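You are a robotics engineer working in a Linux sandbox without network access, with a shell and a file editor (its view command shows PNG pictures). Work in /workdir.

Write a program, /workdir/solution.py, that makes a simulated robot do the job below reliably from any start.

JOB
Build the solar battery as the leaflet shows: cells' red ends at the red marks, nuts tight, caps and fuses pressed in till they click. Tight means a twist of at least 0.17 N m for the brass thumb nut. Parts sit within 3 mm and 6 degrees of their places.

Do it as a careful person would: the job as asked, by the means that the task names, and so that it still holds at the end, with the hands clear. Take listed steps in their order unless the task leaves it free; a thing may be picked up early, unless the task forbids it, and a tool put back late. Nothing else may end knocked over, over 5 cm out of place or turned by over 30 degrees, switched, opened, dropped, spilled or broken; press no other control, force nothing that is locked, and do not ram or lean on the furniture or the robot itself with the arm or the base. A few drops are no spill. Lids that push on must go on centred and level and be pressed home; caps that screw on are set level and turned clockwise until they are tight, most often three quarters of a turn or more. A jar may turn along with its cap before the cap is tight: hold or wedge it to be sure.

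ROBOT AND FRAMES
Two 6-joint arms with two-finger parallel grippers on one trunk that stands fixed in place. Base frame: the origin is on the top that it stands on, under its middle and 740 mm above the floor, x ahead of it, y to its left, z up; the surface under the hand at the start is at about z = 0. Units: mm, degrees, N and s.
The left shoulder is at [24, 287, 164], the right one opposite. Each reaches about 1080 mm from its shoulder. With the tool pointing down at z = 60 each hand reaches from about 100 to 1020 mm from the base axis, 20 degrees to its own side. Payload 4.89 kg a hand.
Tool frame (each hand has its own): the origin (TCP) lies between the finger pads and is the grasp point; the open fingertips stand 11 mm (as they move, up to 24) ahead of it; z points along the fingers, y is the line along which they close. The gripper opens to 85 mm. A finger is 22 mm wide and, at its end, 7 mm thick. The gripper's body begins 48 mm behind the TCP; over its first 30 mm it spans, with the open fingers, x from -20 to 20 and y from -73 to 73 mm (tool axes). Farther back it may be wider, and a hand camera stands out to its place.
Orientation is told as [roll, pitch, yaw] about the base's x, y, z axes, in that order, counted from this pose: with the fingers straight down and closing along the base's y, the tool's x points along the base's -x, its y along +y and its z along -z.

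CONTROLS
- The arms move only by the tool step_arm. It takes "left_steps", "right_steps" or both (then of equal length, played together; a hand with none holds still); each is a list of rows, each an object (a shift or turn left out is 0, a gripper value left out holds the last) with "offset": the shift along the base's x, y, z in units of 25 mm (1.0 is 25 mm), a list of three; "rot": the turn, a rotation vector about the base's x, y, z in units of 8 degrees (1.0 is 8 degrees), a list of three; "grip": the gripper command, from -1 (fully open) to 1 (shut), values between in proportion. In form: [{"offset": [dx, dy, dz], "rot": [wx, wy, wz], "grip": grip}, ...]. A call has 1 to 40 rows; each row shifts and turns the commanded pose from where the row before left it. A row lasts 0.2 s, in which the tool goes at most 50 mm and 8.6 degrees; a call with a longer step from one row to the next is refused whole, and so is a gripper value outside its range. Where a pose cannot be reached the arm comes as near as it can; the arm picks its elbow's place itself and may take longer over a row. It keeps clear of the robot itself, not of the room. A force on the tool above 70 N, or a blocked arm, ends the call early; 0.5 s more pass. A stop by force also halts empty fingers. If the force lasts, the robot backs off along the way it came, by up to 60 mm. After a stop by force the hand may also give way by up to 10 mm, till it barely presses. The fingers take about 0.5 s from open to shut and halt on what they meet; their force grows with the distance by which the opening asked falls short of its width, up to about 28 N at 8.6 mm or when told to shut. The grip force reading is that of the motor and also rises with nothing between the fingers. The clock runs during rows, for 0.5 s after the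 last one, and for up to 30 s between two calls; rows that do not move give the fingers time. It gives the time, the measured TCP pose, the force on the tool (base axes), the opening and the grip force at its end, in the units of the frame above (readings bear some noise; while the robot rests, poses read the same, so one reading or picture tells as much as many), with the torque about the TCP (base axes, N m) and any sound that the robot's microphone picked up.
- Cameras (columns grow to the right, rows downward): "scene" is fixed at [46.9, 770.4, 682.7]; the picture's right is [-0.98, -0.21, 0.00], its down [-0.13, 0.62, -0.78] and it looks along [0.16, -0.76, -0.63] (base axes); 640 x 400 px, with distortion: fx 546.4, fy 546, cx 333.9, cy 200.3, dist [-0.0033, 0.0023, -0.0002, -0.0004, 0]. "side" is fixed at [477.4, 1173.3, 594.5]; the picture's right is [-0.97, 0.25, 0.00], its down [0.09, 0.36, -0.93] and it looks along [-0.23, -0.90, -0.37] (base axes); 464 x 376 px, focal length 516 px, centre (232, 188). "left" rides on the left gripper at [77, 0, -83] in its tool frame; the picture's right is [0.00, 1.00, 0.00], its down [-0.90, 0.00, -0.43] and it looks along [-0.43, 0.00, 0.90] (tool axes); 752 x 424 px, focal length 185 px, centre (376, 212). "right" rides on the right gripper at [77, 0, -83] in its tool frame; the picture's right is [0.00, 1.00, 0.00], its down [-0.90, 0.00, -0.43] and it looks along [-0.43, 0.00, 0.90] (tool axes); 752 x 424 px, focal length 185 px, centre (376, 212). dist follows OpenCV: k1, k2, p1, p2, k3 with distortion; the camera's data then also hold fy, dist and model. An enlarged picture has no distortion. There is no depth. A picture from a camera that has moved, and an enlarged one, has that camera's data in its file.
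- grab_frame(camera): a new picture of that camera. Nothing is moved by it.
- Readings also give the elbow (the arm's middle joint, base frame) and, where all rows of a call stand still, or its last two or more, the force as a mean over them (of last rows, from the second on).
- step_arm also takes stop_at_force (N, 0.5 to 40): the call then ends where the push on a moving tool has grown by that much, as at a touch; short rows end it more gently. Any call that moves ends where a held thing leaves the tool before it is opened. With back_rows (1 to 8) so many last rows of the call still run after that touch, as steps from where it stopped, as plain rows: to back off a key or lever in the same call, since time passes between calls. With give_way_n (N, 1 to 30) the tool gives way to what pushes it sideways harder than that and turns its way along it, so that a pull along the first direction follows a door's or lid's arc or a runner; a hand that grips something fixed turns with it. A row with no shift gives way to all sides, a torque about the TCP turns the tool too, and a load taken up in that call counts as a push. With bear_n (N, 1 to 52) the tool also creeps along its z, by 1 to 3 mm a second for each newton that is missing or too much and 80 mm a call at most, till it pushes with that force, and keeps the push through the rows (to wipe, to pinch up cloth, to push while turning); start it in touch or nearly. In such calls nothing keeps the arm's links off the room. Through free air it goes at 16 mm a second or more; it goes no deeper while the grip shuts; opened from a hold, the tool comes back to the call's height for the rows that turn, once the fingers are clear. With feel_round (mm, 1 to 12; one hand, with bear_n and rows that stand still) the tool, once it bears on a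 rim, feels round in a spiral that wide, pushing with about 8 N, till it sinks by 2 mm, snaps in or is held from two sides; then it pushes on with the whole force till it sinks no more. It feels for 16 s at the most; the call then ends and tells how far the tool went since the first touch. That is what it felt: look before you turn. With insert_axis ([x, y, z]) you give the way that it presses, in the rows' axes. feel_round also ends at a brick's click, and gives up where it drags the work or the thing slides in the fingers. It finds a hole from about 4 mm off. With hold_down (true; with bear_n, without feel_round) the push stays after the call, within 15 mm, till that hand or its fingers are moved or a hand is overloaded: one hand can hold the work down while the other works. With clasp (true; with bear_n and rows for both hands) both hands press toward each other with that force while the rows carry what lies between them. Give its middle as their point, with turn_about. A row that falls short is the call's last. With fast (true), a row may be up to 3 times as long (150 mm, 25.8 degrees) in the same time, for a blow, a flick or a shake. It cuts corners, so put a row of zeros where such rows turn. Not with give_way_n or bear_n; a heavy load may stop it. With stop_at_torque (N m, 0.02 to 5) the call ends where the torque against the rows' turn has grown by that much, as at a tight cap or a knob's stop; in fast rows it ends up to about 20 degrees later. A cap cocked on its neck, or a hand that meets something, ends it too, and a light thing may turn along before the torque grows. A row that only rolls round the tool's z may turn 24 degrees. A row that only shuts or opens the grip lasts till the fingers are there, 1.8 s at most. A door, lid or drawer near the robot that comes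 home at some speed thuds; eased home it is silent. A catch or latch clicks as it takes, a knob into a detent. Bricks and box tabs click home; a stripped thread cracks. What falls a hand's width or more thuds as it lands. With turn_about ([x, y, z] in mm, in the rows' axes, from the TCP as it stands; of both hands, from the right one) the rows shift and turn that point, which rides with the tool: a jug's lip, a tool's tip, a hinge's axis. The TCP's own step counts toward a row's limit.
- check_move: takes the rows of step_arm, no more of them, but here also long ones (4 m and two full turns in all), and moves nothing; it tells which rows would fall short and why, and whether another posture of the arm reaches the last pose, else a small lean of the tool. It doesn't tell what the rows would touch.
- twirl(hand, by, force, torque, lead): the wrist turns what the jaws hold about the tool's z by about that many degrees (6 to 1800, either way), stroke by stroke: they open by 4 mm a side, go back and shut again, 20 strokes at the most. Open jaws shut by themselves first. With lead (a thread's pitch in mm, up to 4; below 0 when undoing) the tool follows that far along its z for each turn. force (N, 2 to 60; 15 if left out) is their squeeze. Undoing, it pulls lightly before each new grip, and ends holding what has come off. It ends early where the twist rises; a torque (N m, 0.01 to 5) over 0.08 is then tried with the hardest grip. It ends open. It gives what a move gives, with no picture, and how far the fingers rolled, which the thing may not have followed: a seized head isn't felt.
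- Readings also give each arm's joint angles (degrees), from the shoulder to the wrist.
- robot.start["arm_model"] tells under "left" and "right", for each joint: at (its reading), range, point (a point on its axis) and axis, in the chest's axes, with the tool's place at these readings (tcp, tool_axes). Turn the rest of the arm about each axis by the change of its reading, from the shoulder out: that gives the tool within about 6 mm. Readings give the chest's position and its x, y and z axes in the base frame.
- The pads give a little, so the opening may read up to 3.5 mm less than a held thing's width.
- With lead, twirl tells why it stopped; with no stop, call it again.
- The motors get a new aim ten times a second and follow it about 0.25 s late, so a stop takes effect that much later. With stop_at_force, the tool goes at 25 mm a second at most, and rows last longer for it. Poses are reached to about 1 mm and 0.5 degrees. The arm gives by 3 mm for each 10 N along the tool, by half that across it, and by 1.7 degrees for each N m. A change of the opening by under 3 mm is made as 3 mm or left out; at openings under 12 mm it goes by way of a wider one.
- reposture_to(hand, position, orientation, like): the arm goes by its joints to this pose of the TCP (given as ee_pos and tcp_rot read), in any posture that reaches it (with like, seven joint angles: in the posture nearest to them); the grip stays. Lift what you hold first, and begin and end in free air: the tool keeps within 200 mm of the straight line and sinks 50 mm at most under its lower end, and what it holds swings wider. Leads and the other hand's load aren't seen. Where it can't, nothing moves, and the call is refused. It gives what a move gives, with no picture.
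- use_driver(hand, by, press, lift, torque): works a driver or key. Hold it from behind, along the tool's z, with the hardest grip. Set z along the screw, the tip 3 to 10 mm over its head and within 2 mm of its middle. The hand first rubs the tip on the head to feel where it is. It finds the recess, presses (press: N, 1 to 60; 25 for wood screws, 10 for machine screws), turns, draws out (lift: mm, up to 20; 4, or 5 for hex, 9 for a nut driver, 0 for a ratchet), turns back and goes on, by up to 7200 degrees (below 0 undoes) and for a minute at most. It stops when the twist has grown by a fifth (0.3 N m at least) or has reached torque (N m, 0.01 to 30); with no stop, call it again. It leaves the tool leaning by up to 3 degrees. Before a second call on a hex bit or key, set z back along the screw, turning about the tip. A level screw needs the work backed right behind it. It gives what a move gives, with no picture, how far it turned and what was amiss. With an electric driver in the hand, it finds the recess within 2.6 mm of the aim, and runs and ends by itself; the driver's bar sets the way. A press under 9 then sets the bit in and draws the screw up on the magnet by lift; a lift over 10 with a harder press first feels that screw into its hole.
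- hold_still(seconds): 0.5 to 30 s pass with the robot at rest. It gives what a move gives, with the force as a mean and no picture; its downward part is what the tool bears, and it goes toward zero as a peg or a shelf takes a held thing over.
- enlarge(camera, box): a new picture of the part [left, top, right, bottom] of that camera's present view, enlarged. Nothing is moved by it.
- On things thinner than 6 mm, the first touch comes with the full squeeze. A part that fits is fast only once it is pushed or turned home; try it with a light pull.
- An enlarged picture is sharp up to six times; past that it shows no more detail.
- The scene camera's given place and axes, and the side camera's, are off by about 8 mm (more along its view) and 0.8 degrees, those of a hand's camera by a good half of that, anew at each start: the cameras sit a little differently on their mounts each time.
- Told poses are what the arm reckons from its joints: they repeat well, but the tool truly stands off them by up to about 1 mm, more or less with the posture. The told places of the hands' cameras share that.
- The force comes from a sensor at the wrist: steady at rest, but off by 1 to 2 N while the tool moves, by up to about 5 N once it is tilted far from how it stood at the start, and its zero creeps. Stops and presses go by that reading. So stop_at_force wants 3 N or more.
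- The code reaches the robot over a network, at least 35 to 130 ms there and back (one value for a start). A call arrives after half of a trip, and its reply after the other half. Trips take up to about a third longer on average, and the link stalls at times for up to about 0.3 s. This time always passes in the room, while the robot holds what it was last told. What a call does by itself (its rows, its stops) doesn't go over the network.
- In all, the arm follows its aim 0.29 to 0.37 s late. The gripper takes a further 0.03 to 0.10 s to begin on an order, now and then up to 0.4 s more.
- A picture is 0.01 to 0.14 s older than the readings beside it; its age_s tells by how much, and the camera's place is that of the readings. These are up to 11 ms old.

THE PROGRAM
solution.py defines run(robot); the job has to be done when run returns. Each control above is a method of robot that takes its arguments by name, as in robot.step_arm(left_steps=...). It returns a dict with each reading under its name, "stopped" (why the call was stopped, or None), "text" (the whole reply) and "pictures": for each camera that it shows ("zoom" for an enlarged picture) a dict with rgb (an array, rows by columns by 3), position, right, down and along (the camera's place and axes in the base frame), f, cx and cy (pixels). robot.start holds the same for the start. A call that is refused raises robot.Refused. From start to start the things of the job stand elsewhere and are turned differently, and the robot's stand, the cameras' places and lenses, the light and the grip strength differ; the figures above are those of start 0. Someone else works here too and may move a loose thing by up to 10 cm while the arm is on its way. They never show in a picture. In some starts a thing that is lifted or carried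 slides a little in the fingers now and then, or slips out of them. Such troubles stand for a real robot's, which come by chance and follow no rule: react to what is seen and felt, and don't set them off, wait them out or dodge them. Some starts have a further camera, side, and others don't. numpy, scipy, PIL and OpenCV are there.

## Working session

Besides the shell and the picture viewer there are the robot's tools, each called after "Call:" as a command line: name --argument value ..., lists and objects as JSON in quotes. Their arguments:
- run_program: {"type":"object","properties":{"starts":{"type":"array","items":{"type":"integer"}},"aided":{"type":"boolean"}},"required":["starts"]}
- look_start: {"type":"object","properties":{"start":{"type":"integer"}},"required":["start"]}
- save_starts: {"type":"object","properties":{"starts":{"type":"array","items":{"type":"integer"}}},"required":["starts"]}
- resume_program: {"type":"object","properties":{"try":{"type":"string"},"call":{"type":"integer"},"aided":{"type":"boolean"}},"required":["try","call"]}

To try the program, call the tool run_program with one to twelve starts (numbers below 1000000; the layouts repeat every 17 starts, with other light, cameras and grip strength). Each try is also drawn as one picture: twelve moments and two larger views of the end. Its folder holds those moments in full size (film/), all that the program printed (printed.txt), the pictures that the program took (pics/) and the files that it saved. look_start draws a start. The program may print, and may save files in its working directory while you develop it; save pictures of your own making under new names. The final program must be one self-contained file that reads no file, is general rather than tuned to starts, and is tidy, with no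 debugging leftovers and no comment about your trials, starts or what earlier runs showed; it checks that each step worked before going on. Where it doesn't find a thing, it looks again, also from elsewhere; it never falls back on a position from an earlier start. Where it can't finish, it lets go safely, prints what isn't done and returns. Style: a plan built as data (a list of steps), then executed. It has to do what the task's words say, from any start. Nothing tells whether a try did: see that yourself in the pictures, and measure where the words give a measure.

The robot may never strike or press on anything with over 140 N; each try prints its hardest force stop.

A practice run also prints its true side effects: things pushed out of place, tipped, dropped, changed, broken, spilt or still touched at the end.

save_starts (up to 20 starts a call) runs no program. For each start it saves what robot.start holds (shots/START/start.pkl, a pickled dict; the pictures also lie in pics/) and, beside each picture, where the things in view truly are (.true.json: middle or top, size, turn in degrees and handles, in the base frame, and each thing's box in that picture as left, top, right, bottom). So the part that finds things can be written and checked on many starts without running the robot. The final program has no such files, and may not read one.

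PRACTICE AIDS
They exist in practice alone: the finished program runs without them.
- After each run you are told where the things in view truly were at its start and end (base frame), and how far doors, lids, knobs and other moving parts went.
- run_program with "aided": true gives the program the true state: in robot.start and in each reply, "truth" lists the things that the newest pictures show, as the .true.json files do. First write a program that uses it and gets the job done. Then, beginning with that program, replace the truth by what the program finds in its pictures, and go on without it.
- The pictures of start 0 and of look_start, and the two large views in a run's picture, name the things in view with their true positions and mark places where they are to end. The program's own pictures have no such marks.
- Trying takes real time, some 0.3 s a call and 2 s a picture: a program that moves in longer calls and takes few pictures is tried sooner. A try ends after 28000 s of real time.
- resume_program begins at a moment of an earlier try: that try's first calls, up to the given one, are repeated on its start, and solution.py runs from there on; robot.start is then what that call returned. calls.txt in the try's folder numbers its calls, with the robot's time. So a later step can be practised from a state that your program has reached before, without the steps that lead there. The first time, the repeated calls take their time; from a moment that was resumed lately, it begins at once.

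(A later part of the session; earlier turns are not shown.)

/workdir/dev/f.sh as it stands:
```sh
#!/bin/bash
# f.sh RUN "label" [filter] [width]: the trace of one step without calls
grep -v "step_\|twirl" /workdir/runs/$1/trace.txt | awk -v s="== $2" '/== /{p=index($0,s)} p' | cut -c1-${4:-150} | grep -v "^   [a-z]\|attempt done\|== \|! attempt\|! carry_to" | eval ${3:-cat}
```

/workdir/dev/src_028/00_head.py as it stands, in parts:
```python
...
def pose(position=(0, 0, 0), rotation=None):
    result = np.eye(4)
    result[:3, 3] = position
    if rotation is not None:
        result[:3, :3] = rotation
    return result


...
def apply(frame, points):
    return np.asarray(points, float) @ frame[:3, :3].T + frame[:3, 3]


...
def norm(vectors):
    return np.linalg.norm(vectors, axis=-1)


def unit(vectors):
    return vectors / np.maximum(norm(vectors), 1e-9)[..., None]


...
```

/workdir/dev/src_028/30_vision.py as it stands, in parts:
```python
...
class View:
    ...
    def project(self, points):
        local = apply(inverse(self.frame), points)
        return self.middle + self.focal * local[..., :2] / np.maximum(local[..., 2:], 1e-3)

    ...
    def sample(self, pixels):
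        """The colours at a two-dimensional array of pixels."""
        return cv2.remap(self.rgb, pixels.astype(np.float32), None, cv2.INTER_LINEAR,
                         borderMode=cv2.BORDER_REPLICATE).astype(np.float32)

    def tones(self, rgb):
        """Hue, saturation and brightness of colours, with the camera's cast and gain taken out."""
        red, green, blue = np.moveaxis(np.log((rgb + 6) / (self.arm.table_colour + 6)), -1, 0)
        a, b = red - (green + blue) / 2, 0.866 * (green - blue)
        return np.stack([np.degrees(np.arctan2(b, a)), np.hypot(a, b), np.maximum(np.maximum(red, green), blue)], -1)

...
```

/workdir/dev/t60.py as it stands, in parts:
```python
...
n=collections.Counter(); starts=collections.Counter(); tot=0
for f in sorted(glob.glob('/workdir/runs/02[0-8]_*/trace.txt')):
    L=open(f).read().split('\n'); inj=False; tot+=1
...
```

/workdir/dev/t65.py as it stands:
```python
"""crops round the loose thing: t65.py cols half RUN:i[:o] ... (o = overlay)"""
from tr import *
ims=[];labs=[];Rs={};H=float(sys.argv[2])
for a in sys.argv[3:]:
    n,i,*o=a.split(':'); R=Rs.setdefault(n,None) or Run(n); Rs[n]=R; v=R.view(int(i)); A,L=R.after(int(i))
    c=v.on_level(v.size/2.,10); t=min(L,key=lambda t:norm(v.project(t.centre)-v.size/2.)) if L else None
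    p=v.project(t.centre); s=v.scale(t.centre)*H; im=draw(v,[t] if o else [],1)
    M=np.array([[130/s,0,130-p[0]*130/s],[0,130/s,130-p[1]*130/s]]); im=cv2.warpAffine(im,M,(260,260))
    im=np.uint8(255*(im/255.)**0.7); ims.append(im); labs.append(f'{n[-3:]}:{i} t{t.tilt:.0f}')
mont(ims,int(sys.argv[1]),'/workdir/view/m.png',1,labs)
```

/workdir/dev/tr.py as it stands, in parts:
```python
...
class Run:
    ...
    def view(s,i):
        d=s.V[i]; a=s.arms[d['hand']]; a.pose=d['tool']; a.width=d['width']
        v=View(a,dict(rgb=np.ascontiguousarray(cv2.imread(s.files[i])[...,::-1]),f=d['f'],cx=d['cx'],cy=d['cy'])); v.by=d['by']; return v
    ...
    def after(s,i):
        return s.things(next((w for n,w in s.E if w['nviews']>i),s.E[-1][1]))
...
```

View /workdir/view/m.png

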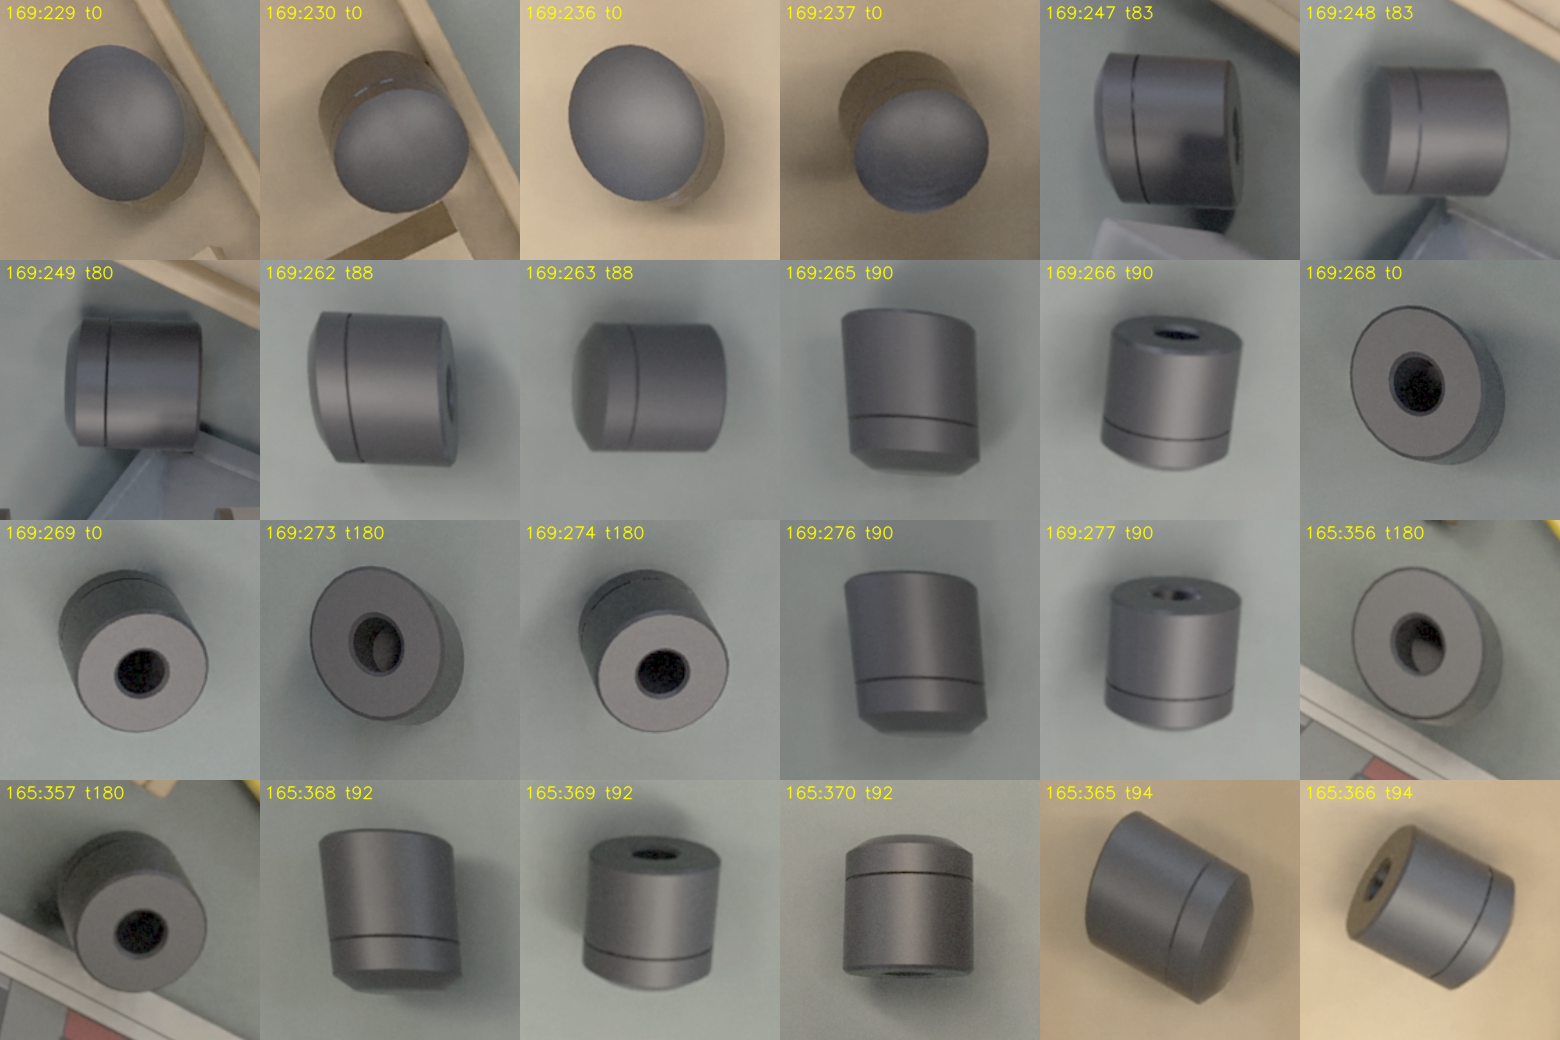

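```bash
cd /workdir/dev; grep -H "inspect.*-> [a-z]* cap(" ../runs/028*/trace.txt | sed 's/.*runs\///; s/\/trace.txt//; s/inspect.*->//' | awk -F'[(,]' '{split($4,a," "); if (a[1]>30) print}' | cut -c1-100; echo; grep -h -B0 "black cap(" ../runs/02[378]*/trace.txt | grep "^   black cap" | awk -F'[(,]' '{split($4,a," "); if (a[1]>30) print}' | sed 's/.*q//; s/)//' | sort -n | tr '\n' ' '
```

```text
028_start162:[c1150 v234]    black cap(325.6,-70.7,100.4 t92 y-96 q0.66) cpu6.5
028_start164:[c2326 v496]    black cap(435.7,-181.3,85.3 t86 y1 q0.66) cpu8.0
028_start165:[c1493 v337]    black cap(417.1,-15.8,89.6 t64 y-8 q0.61) cpu7.3
028_start165:[c1499 v339]    black cap(417.2,-15.7,89.9 t66 y-10 q0.61) cpu6.8
028_start165:[c1505 v341]    black cap(417.6,-16.4,89.0 t77 y157 q0.63) cpu6.8
028_start166:[c1340 v294]    black cap(289.7,-98.3,90.2 t85 y76 q0.69) cpu6.7
028_start166:[c1397 v305]    black cap(347.7,-56.4,88.0 t84 y77 q0.73) cpu21.7
028_start166:[c1410 v309]    black cap(387.5,-63.6,106.8 t68 y-6 q0.68) cpu7.3
028_start166:[c1425 v312]    black cap(348.3,-59.1,87.0 t82 y83 q0.64) cpu6.9
028_start166:[c1440 v314]    black cap(394.5,-72.0,107.8 t108 y-25 q0.61) cpu7.1
028_start170:[c1674 v330]    red cap(343.0,54.1,93.1 t49 y86 q0.62) cpu13.9

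0.45 0.45 0.46 0.46 0.46 0.46 0.47 0.48 0.48 0.48 0.48 0.49 0.49 0.50 0.50 0.51 0.52 0.52 0.53 0.53 0.53 0.53 0.54 0.54 0.54 0.54 0.55 0.56 0.56 0.56 0.57 0.59 0.59 0.59 
```

```bash
cd /workdir/dev; python3 t65.py 6 45 028_start162:{232,233:o} 028_start164:{494,495:o} 028_start165:{335,336:o} 028_start166:{292,293:o,303,304:o,307,308:o,310,311:o,312,313:o} 028_start170:{328,329:o}; ./f.sh 028_start166 "black cap" "grep -v 'line_up base\|seek done'" 135 | head -30
```

```text
[c1296 v280]   ! inspect the black cap is not where it was
[c1316 v286]   ! inspect the black cap is not where it was
[c1334 v292]   ! inspect the black cap is not where it was
[c1340 v294]   inspect black cap(300.8,-102.3,92.4 t90 y81 q0.55) -> black cap(289.7,-98.3,90.2 t85 y76 q0.69) cpu6.7
[c1340 v294]   choose None
[c1348 v294]   drag None black cap(262.5,-199.8,90.2 t85 y76 q0.69) cpu2.6
[c1355 v296]   inspect black cap(390.9,-270.2,14.4 t0 y34 q0.67) -> black cap(391.3,-270.4,15.2 t0 y-14 q0.78) cpu1.2
[c1355 v296]   choose right cost 0.44  lean 0.01 0.01 open 36.00 to [419.2,-67.1,91.2] cpu1.0
[c1361 v297]   picked black cap(391.3,-270.5,15.1 t1 y-13 q0.88) w 19.60
[c1363 v297]   INJECT 3.56 308.23
[c1365 v297]   ! line_up what was held has slipped out
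[c1366 v297]   seek black cap(419.3,-67.2,128.5 t0 y6 q0.88)
[c1375 v299]   check [2.1,-0.3,11.8,-0.5,-4.9,0.] 0.31 base [-0.2,2.7,0.3,0.,-0.1,0.1] 0.52
[c1397 v305]   inspect black cap(420.2,-64.6,112.0 t5 y7 q0.31) -> black cap(347.7,-56.4,88.0 t84 y77 q0.73) cpu21.7
[c1410 v309]   inspect black cap(347.7,-56.4,88.0 t84 y77 q0.73) -> black cap(387.5,-63.6,106.8 t68 y-6 q0.68) cpu7.3
[c1410 v309]   choose right cost 6.70  lean 25.39 44.93 open 36.00 to [418.8,-64.4,91.6] cpu1.9
[c1416 v310]   ! pick the black cap has been moved
[c1425 v312]   inspect black cap(348.2,-58.3,86.1 t82 y77 q0.65) -> black cap(348.3,-59.1,87.0 t82 y83 q0.64) cpu6.9
[c1425 v312]   choose None
[c1431 v312]   drag None black cap(348.3,35.9,87.0 t82 y83 q0.64) cpu2.1
[c1440 v314]   inspect black cap(387.7,-62.4,108.2 t68 y-6 q0.20) -> black cap(394.5,-72.0,107.8 t108 y-25 q0.61) cpu7.1
[c1440 v314]   choose left cost 16.70 staged lean 50.93 60.00 open 28.00 to [140.,100.,5.3] cpu5.4
[c1446 v315]   ! pick the black cap has been moved
[c1467 v321]   inspect black cap(394.6,-71.7,106.6 t108 y-25 q0.09) -> black cap(519.9,-106.8,9.7 t81 y-75 q0.73) cpu19.4
[c1467 v321]   choose right cost 3.93 staged lean 8.97 0.00 open 36.00 to [140.,108.7,10.] cpu1.5
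[c1473 v322]   picked black cap(520.0,-106.7,9.6 t82 y-77 q0.56) w 19.60
[c1498 v328]   ! inspect the black cap is not where it was
[c1510 v332]   ! inspect the black cap is not where it was
[c1516 v334]   inspect black cap(140.3,99.8,10.6 t90 y0 q0.56) -> black cap(140.9,103.7,9.2 t90 y-1 q0.71) cpu1.1
[c1516 v334]   choose right cost 5.12  lean 44.96 44.93 open 36.00 to [418.8,-64.4,91.6] cpu5.8
```

View /workdir/view/m.png

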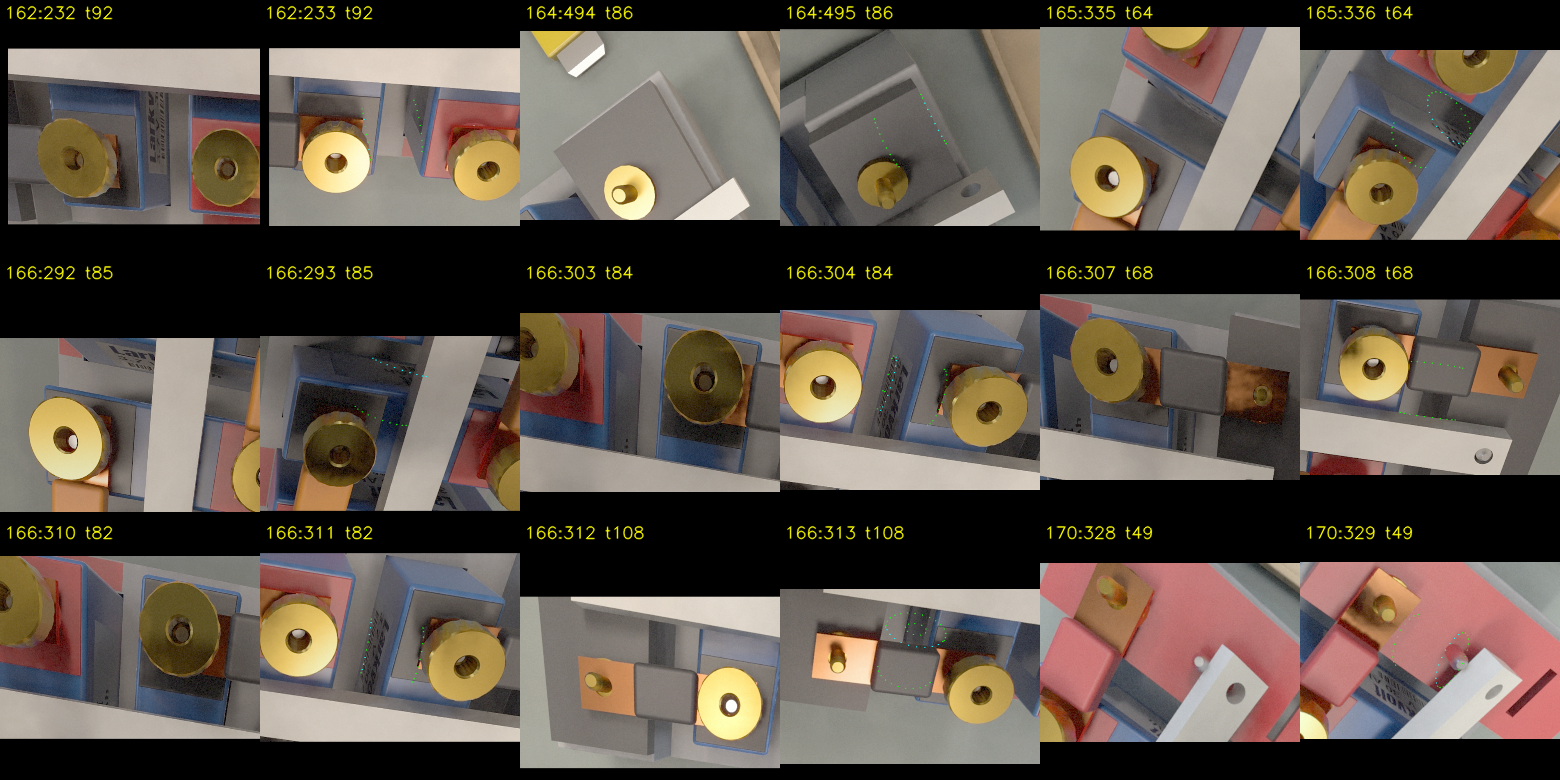

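```bash
cd /workdir/dev; cat > t66.py <<'E'
"""bore contrast at both ends of inspected caps"""
from tr import *
import re
rows=[]
for d in sorted(sum([glob.glob('/workdir/runs/'+g) for g in sys.argv[1:]],[])):
    R=None
    for l in open(d+'/trace.txt'):
        m=re.match(r'\[c\d+ v(\d+)\]   inspect .*-> (\w+ cap)\((.*?) t(\d+) .*q([\d.]+)',l)
        if not m: continue
        c=np.array(eval(m[3]))
        if c[2]>30: continue
        R=R or Run(d.split('/')[-1]); i=int(m[1])-2; V=[R.view(i),R.view(i+1)]; A,L=R.after(i+1)
        t=min([t for t in L if t.part.name==m[2]],key=lambda t:norm(t.centre-c)); out=[]
        ring=np.c_[6.5*np.cos(np.arange(12)*np.pi/6),6.5*np.sin(np.arange(12)*np.pi/6),np.zeros(12)]
        ev=0
        for sign,h in((-1,0),(1,17.5)):
            for v in V:
                f=sign*t.pose[:3,2]@unit(v.eye-apply(t.pose,h*Z))
                if f>0.1:
                    b=lambda P:v.tones(v.sample(v.project(apply(t.pose,P+h*Z))[None]))[0,:,2]
                    k=np.median(b(ring))-b(np.outer(np.linspace(-2,2,9),Z)).min(); out.append(f"{'B' if sign<0 else 'T'} {f:.2f} {k:5.2f}"); ev-=sign*(min(k,.8)-.4)*f
        rows.append((ev,t.tilt,f"{d.split('/')[-1]}:{i} {m[2]} t{m[4]} ev {ev:.2f} | "+' | '.join(out)))
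up=[r for r in rows if r[1]<10]; print(len(up),'upright; least:'); [print(r[2]) for r in sorted(up)[:6]]
print(); [print(r[2]) for r in sorted(rows) if r[1]>=10]
E
python3 t66.py '023_*' '025_*' '027_*' '028_*'
```

```text
118 upright; least:
025_start16:281 black cap t2 ev -0.75 | T 0.96  2.09 | T 0.92  2.36
025_start16:279 black cap t2 ev -0.75 | T 0.97  2.15 | T 0.91  2.37
025_start16:277 black cap t0 ev -0.75 | T 0.97  1.90 | T 0.90  2.27
028_start169:268 black cap t0 ev -0.75 | T 0.97  2.01 | T 0.90  2.54
025_start2:188 red cap t0 ev 0.78 | T 0.97 -0.02 | T 0.91 -0.01
025_start2:220 black cap t0 ev 0.79 | T 0.97 -0.23 | T 0.90  0.20

028_start165:363 black cap t94 ev -0.17 | B 0.25  0.13 | T 0.25  1.11
028_start165:365 black cap t94 ev -0.17 | B 0.26  0.13 | T 0.25  1.25
028_start169:265 black cap t90 ev -0.13 | T 0.33  1.40
028_start164:514 black cap t90 ev -0.13 | T 0.33  1.27
028_start164:486 black cap t90 ev -0.13 | T 0.31  0.95
028_start165:368 black cap t92 ev -0.12 | T 0.30  1.45
028_start160:329 black cap t93 ev -0.11 | B 0.42  0.13
025_start2:191 red cap t90 ev -0.09 | B 0.33  0.14
028_start165:373 black cap t94 ev -0.07 | B 0.25  0.12
028_start165:383 black cap t95 ev -0.07 | B 0.26  0.14
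028_start165:388 black cap t96 ev -0.06 | B 0.28  0.18
028_start165:378 black cap t94 ev -0.06 | B 0.25  0.16
028_start160:327 black cap t93 ev -0.05 | B 0.43  0.29
028_start165:393 black cap t95 ev -0.05 | B 0.26  0.22
028_start164:511 black cap t90 ev -0.05 | B 0.20  0.22 | T 0.17  0.47
025_start2:210 black cap t90 ev -0.02 | B 0.19  0.08 | T 0.18  0.15
028_start169:259 black cap t90 ev -0.01 | B 0.39  0.26 | T 0.13  0.06
025_start2:212 black cap t90 ev 0.01 | B 0.18  0.24 | T 0.22  0.23
025_start13:270 red cap t90 ev 0.04 | B 0.35  0.42 | T 0.18  0.20
028_start162:266 black cap t82 ev 0.05 | T 0.30  0.23
028_start164:519 black cap t90 ev 0.06 | B 0.18  0.71
028_start164:521 black cap t90 ev 0.06 | B 0.19  0.70
025_start13:277 red cap t90 ev 0.06 | B 0.18  0.26 | T 0.34  0.15
028_start166:319 black cap t81 ev 0.06 | T 0.19  0.17 | T 0.23  0.31
025_start13:279 red cap t90 ev 0.07 | B 0.18  0.22 | T 0.34  0.11
025_start2:217 black cap t90 ev 0.07 | B 0.20  0.53 | T 0.18  0.13
025_start13:282 red cap t90 ev 0.08 | B 0.18  0.26 | T 0.35  0.11
028_start164:508 black cap t90 ev 0.08 | B 0.17  0.49 | T 0.16 -0.00
028_start166:332 black cap t90 ev 0.08 | B 0.15  0.50 | T 0.18  0.04
028_start169:250 black cap t86 ev 0.09 | B 0.11  0.43 | T 0.25  0.07
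028_start169:262 black cap t88 ev 0.09 | B 0.14  0.45 | T 0.22  0.04
028_start169:253 black cap t85 ev 0.09 | T 0.26  0.07
028_start169:247 black cap t83 ev 0.09 | T 0.30  0.10
028_start169:245 black cap t84 ev 0.09 | T 0.27  0.06
028_start169:256 black cap t83 ev 0.10 | T 0.29  0.08
028_start169:276 black cap t90 ev 0.11 | B 0.34  0.72
028_start164:505 black cap t90 ev 0.12 | B 0.31  0.99
028_start160:332 black cap t90 ev 0.14 | B 0.34  1.08
028_start164:540 black cap t90 ev 0.14 | B 0.32  0.69 | T 0.18  0.12
028_start164:556 black cap t90 ev 0.18 | B 0.37  0.78 | T 0.14  0.08
028_start164:572 black cap t90 ev 0.19 | B 0.38  1.06 | T 0.14  0.14
028_start164:524 black cap t90 ev 0.19 | B 0.37  0.93 | T 0.13  0.06
028_start165:358 black cap t47 ev 0.53 | T 0.51  2.48 | T 0.92 -0.39
028_start169:273 black cap t180 ev 0.68 | B 0.97  0.73 | B 0.90  2.51
025_start16:295 black cap t179 ev 0.75 | B 0.97  1.97 | B 0.90  2.24
025_start16:285 black cap t179 ev 0.75 | B 0.97  1.95 | B 0.90  2.30
025_start16:297 black cap t178 ev 0.75 | B 0.97  1.95 | B 0.90  2.22
025_start16:291 black cap t179 ev 0.75 | B 0.97  1.98 | B 0.90  2.27
025_start16:289 black cap t178 ev 0.75 | B 0.97  1.94 | B 0.91  2.35
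025_start16:299 black cap t179 ev 0.75 | B 0.97  1.78 | B 0.90  2.22
025_start16:283 black cap t180 ev 0.75 | B 0.97  2.01 | B 0.90  2.38
025_start16:287 black cap t179 ev 0.75 | B 0.97  1.76 | B 0.91  2.35
025_start16:293 black cap t179 ev 0.75 | B 0.97  2.03 | B 0.91  2.28
025_start16:275 black cap t179 ev 0.75 | B 0.97  1.84 | B 0.91  2.38
028_start165:356 black cap t180 ev 0.75 | B 0.98  1.04 | B 0.90  2.05
028_start165:350 black cap t180 ev 0.75 | B 0.98  1.18 | B 0.90  2.14
028_start168:459 red cap t24 ev 0.75 | T 0.84 -0.01 | T 0.98 -0.01
028_start162:263 black cap t179 ev 0.76 | B 0.98  1.74 | B 0.92  2.33
028_start162:261 black cap t178 ev 0.76 | B 0.97  1.28 | B 0.92  2.42
028_start168:461 red cap t24 ev 0.79 | T 0.85 -0.03 | T 0.98 -0.03
```

```bash
cd /workdir/dev; grep -h -B1 "   drag None" ../runs/02[3578]*/trace.txt | grep -v "^--" | cut -c1-150 | tail -44; ./f.sh 028_start163 "clamp bar" "grep -v 'line_up base\|seek done'" 135 | head -12; ./f.sh 028_start170 "clamp bar" "grep -v 'line_up base\|seek done'" 135 | head -16; ./f.sh 028_start171 "[a-z]* cell" "cat" 135 | tail -5;  grep -n FAILED ../runs/028_start171/trace.txt
```

```text
[c1584 v358]      r step_ 40 {'bear_n': 7} [533.2,-351.1,46.] [0.2,14.9,0.] F [-1.7,3.1,7.7] w 0.00
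[c1584 v358]   drag None black cap(536.7,-354.4,11.0 t180 y-5 q0.77) cpu4.6
[c851 v186]      l step_ 25 {'bear_n': 7} [362.6,2.9,82.] [-0.1,-0.3,14.9] F [0.5,-0.7,0.8] w 0.00
[c851 v186]   drag None thumb nut(358.4,4.3,85.9 t129 y-145 q0.59) cpu1.6
[c950 v205]      r step_ 13 {'bear_n': 7} [352.7,-23.8,103.8] [0.,0.,0.1] F [0.1,0.6,0.7] w 0.00
[c950 v205]   drag None thumb nut(352.1,-21.8,82.8 t28 y42 q0.59) cpu1.9
[c983 v213]      l step_ 20 {'bear_n': 7} [348.7,6.6,86.5] [0.1,-14.8,45.] F [-0.4,0.2,0.3] w 0.00
[c983 v213]   drag None thumb nut(349.2,3.1,79.0 t58 y64 q0.60) cpu2.6
[c1348 v294]      r step_ 35 {'bear_n': 7} [261.4,-196.1,72.3] [-0.1,-15.2,90.1] F [-0.2,0.5,0.3] w 0.00
[c1348 v294]   drag None black cap(262.5,-199.8,90.2 t85 y76 q0.69) cpu2.6
[c1431 v312]      l step_ 32 {'bear_n': 7} [344.9,34.4,86.9] [-0.1,-14.7,-150.1] F [1.3,-0.3,1.3] w 0.00
[c1431 v312]   drag None black cap(348.3,35.9,87.0 t82 y83 q0.64) cpu2.1
[c327 v79]      l step_ 12 {'bear_n': 7} [253.3,124.1,33.9] [0.1,-0.2,-0.1] F [2.2,-1.1,5.5] w 0.00 head pan, tilt: [12.1, 53.6]
[c327 v79]   drag None orange busbar(251.4,124.1,5.0 t0 y104 q0.66) cpu1.3
[c770 v183]      l step_ 33 {'bear_n': 7} [295.7,251.,24.6] [-0.3,45.,60.] F [5.4,0.2,6.3] w 0.00 head pan, tilt: [12.1, 53.6]
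[c770 v183]   drag None thumb nut(290.6,238.2,11.1 t89 y27 q0.59) cpu2.6
[c1072 v239]      r step_ 7 {'bear_n': 7} [149.9,-254.1,46.9] [0.1,45.1,14.9] F [0.5,-1.1,2.] w 0.00 head pan, tilt: [12.1, 53.6]
[c1072 v239]   drag None thumb nut(140.7,-253.2,10.5 t52 y-142 q0.66) cpu1.4
[c195 v48]      l step_ 7 {'bear_n': 7} [337.7,357.1,116.2] [0.,-0.1,0.1] F [0.1,-0.8,0.1] w 0.00
[c195 v48]   drag None cell(335.7,367.9,70.3 t69 y157 q0.78) cpu0.9
[c214 v52]      l step_ 7 {'bear_n': 7} [338.,357.8,113.8] [0.,0.2,30.] F [0.3,-0.5,0.2] w 0.00
[c214 v52]   drag None cell(335.9,367.9,70.3 t68 y156 q0.78) cpu0.9
[c233 v56]      l step_ 7 {'bear_n': 7} [342.1,357.8,117.6] [0.,-15.1,-0.1] F [-0.2,-0.1,-0.2] w 0.00
[c233 v56]   drag None cell(335.9,368.0,70.7 t68 y156 q0.77) cpu0.9
[c252 v60]      l step_ 7 {'bear_n': 7} [340.7,361.3,112.3] [-0.1,-14.8,45.2] F [-0.6,-0.2,0.6] w 0.00
[c252 v60]   drag None cell(335.8,368.2,70.6 t68 y156 q0.78) cpu0.8
[c271 v64]      l step_ 7 {'bear_n': 7} [337.7,362.5,112.4] [-0.2,-14.9,90.] F [0.1,-0.6,0.4] w 0.00
[c271 v64]   drag None cell(335.7,368.4,70.6 t68 y156 q0.80) cpu0.8
[c290 v68]      l step_ 7 {'bear_n': 7} [335.1,361.7,111.1] [0.,-14.7,134.8] F [0.,-0.3,-0.7] w 0.00
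[c290 v68]   drag None cell(335.7,368.6,70.3 t68 y156 q0.81) cpu0.9
[c309 v72]      l step_ 7 {'bear_n': 7} [337.3,354.3,111.5] [-0.3,-15.1,-105.2] F [0.3,-0.9,0.] w 0.00
[c309 v72]   drag None cell(335.9,368.4,70.6 t68 y156 q0.79) cpu0.7
[c328 v76]      l step_ 7 {'bear_n': 7} [339.4,354.1,116.9] [0.,-14.9,-60.1] F [0.3,-0.5,0.7] w 0.00
[c328 v76]   drag None cell(335.3,367.9,70.7 t68 y156 q0.80) cpu0.8
[c347 v80]      l step_ 7 {'bear_n': 7} [333.5,357.4,111.2] [0.1,15.1,0.1] F [0.6,-0.2,-0.5] w 0.00
[c347 v80]   drag None cell(335.6,367.9,70.1 t68 y156 q0.79) cpu0.9
[c366 v84]      l step_ 7 {'bear_n': 7} [337.8,357.6,111.] [0.,-0.1,60.2] F [0.5,-0.3,-0.5] w 0.00
[c366 v84]   drag None cell(335.9,368.1,70.5 t68 y156 q0.79) cpu0.9
[c385 v88]      l step_ 7 {'bear_n': 7} [337.5,358.2,113.1] [-0.2,0.,90.2] F [0.,0.,-0.1] w 0.00
[c385 v88]   drag None cell(336.0,368.6,70.8 t68 y156 q0.80) cpu0.9
[c404 v92]      l step_ 7 {'bear_n': 7} [334.1,356.8,112.7] [0.,15.1,30.] F [0.6,-0.2,-0.6] w 0.00
[c404 v92]   drag None cell(336.0,368.6,70.5 t68 y156 q0.81) cpu0.9
[c423 v96]      l step_ 7 {'bear_n': 7} [336.9,354.1,111.1] [-0.1,14.8,74.8] F [1.2,-1.,2.] w 0.00
[c423 v96]   drag None cell(336.2,368.3,70.4 t68 y156 q0.78) cpu0.9
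[c302 v69]   inspect clamp bar(365.7,-314.8,10.9 t0 y-0 q0.89) -> clamp bar(365.2,-314.6,11.3 t0 y-0 q0.94) cpu0.4
[c302 v69]   choose right cost 2.12  lean 0.02 0.06 open 26.00 to [366.5,-46.2,84.2] cpu0.2
[c308 v70]   picked clamp bar(365.4,-314.7,11.3 t0 y0 q0.90) w 18.00
[c310 v70]   INJECT 277.37 400.70
[c312 v70]   ! line_up what was held has slipped out
[c313 v70]   seek clamp bar(464.7,-219.1,70.9 t0 y60 q0.90)
[c326 v74]   inspect clamp bar(464.7,-219.1,44.2 t0 y60 q0.90) -> clamp bar(443.5,-219.1,13.3 t7 y41 q0.91) cpu3.4
[c332 v76]   inspect clamp bar(443.5,-219.1,13.3 t7 y41 q0.91) -> clamp bar(443.4,-219.1,13.5 t7 y41 q0.90) cpu2.4
[c332 v76]   choose right cost 2.86  lean 7.00 0.06 open 34.00 to [366.5,-46.2,84.2] cpu0.3
[c338 v77]   picked clamp bar(443.6,-219.7,13.5 t7 y41 q0.48) w 18.00
[c340 v77]   INJECT 96.98 421.84
[c342 v77]   ! line_up what was held has slipped out
[c264 v68]   inspect clamp bar(365.4,-314.8,10.8 t0 y0 q0.91) -> clamp bar(364.9,-315.1,11.1 t0 y0 q0.90) cpu0.5
[c264 v68]   choose right cost 2.11  lean 0.10 0.08 open 26.00 to [342.1,-46.3,84.5] cpu0.2
[c270 v69]   picked clamp bar(364.7,-315.3,11.3 t0 y-0 q0.90) w 17.90
[c272 v69]   INJECT 425.69 438.33
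[c274 v69]   ! line_up what was held has slipped out
[c275 v69]   seek clamp bar(393.9,-276.5,46.0 t0 y15 q0.90)
[c288 v73]   inspect clamp bar(393.9,-276.5,28.6 t0 y15 q0.90) -> clamp bar(370.6,-308.1,11.6 t0 y3 q0.91) cpu1.2
[c294 v75]   inspect clamp bar(370.6,-308.1,11.6 t0 y3 q0.91) -> clamp bar(370.6,-308.2,11.5 t0 y3 q0.88) cpu0.7
[c294 v75]   choose right cost 1.61  lean 0.04 0.08 open 34.00 to [342.1,-46.3,84.5] cpu0.2
[c300 v76]   picked clamp bar(370.7,-307.9,11.7 t0 y3 q0.91) w 17.90
[c302 v76]   INJECT 14.71 428.75
[c304 v76]   ! line_up what was held has slipped out
[c305 v76]   seek clamp bar(342.3,-47.2,120.6 t0 y84 q0.91)
[c314 v78]   ! check the clamp bar isn't in its seat
[c320 v80]   inspect clamp bar(342.3,-47.2,90.9 t0 y84 q0.91) -> clamp bar(349.4,-57.8,89.7 t8 y81 q0.52) cpu6.3
[c328 v82]   inspect clamp bar(349.4,-57.8,89.7 t8 y81 q0.52) -> clamp bar(350.0,-49.0,94.9 t32 y-99 q0.90) cpu6.4
335:[c423 v96] FAILED middle cell
```

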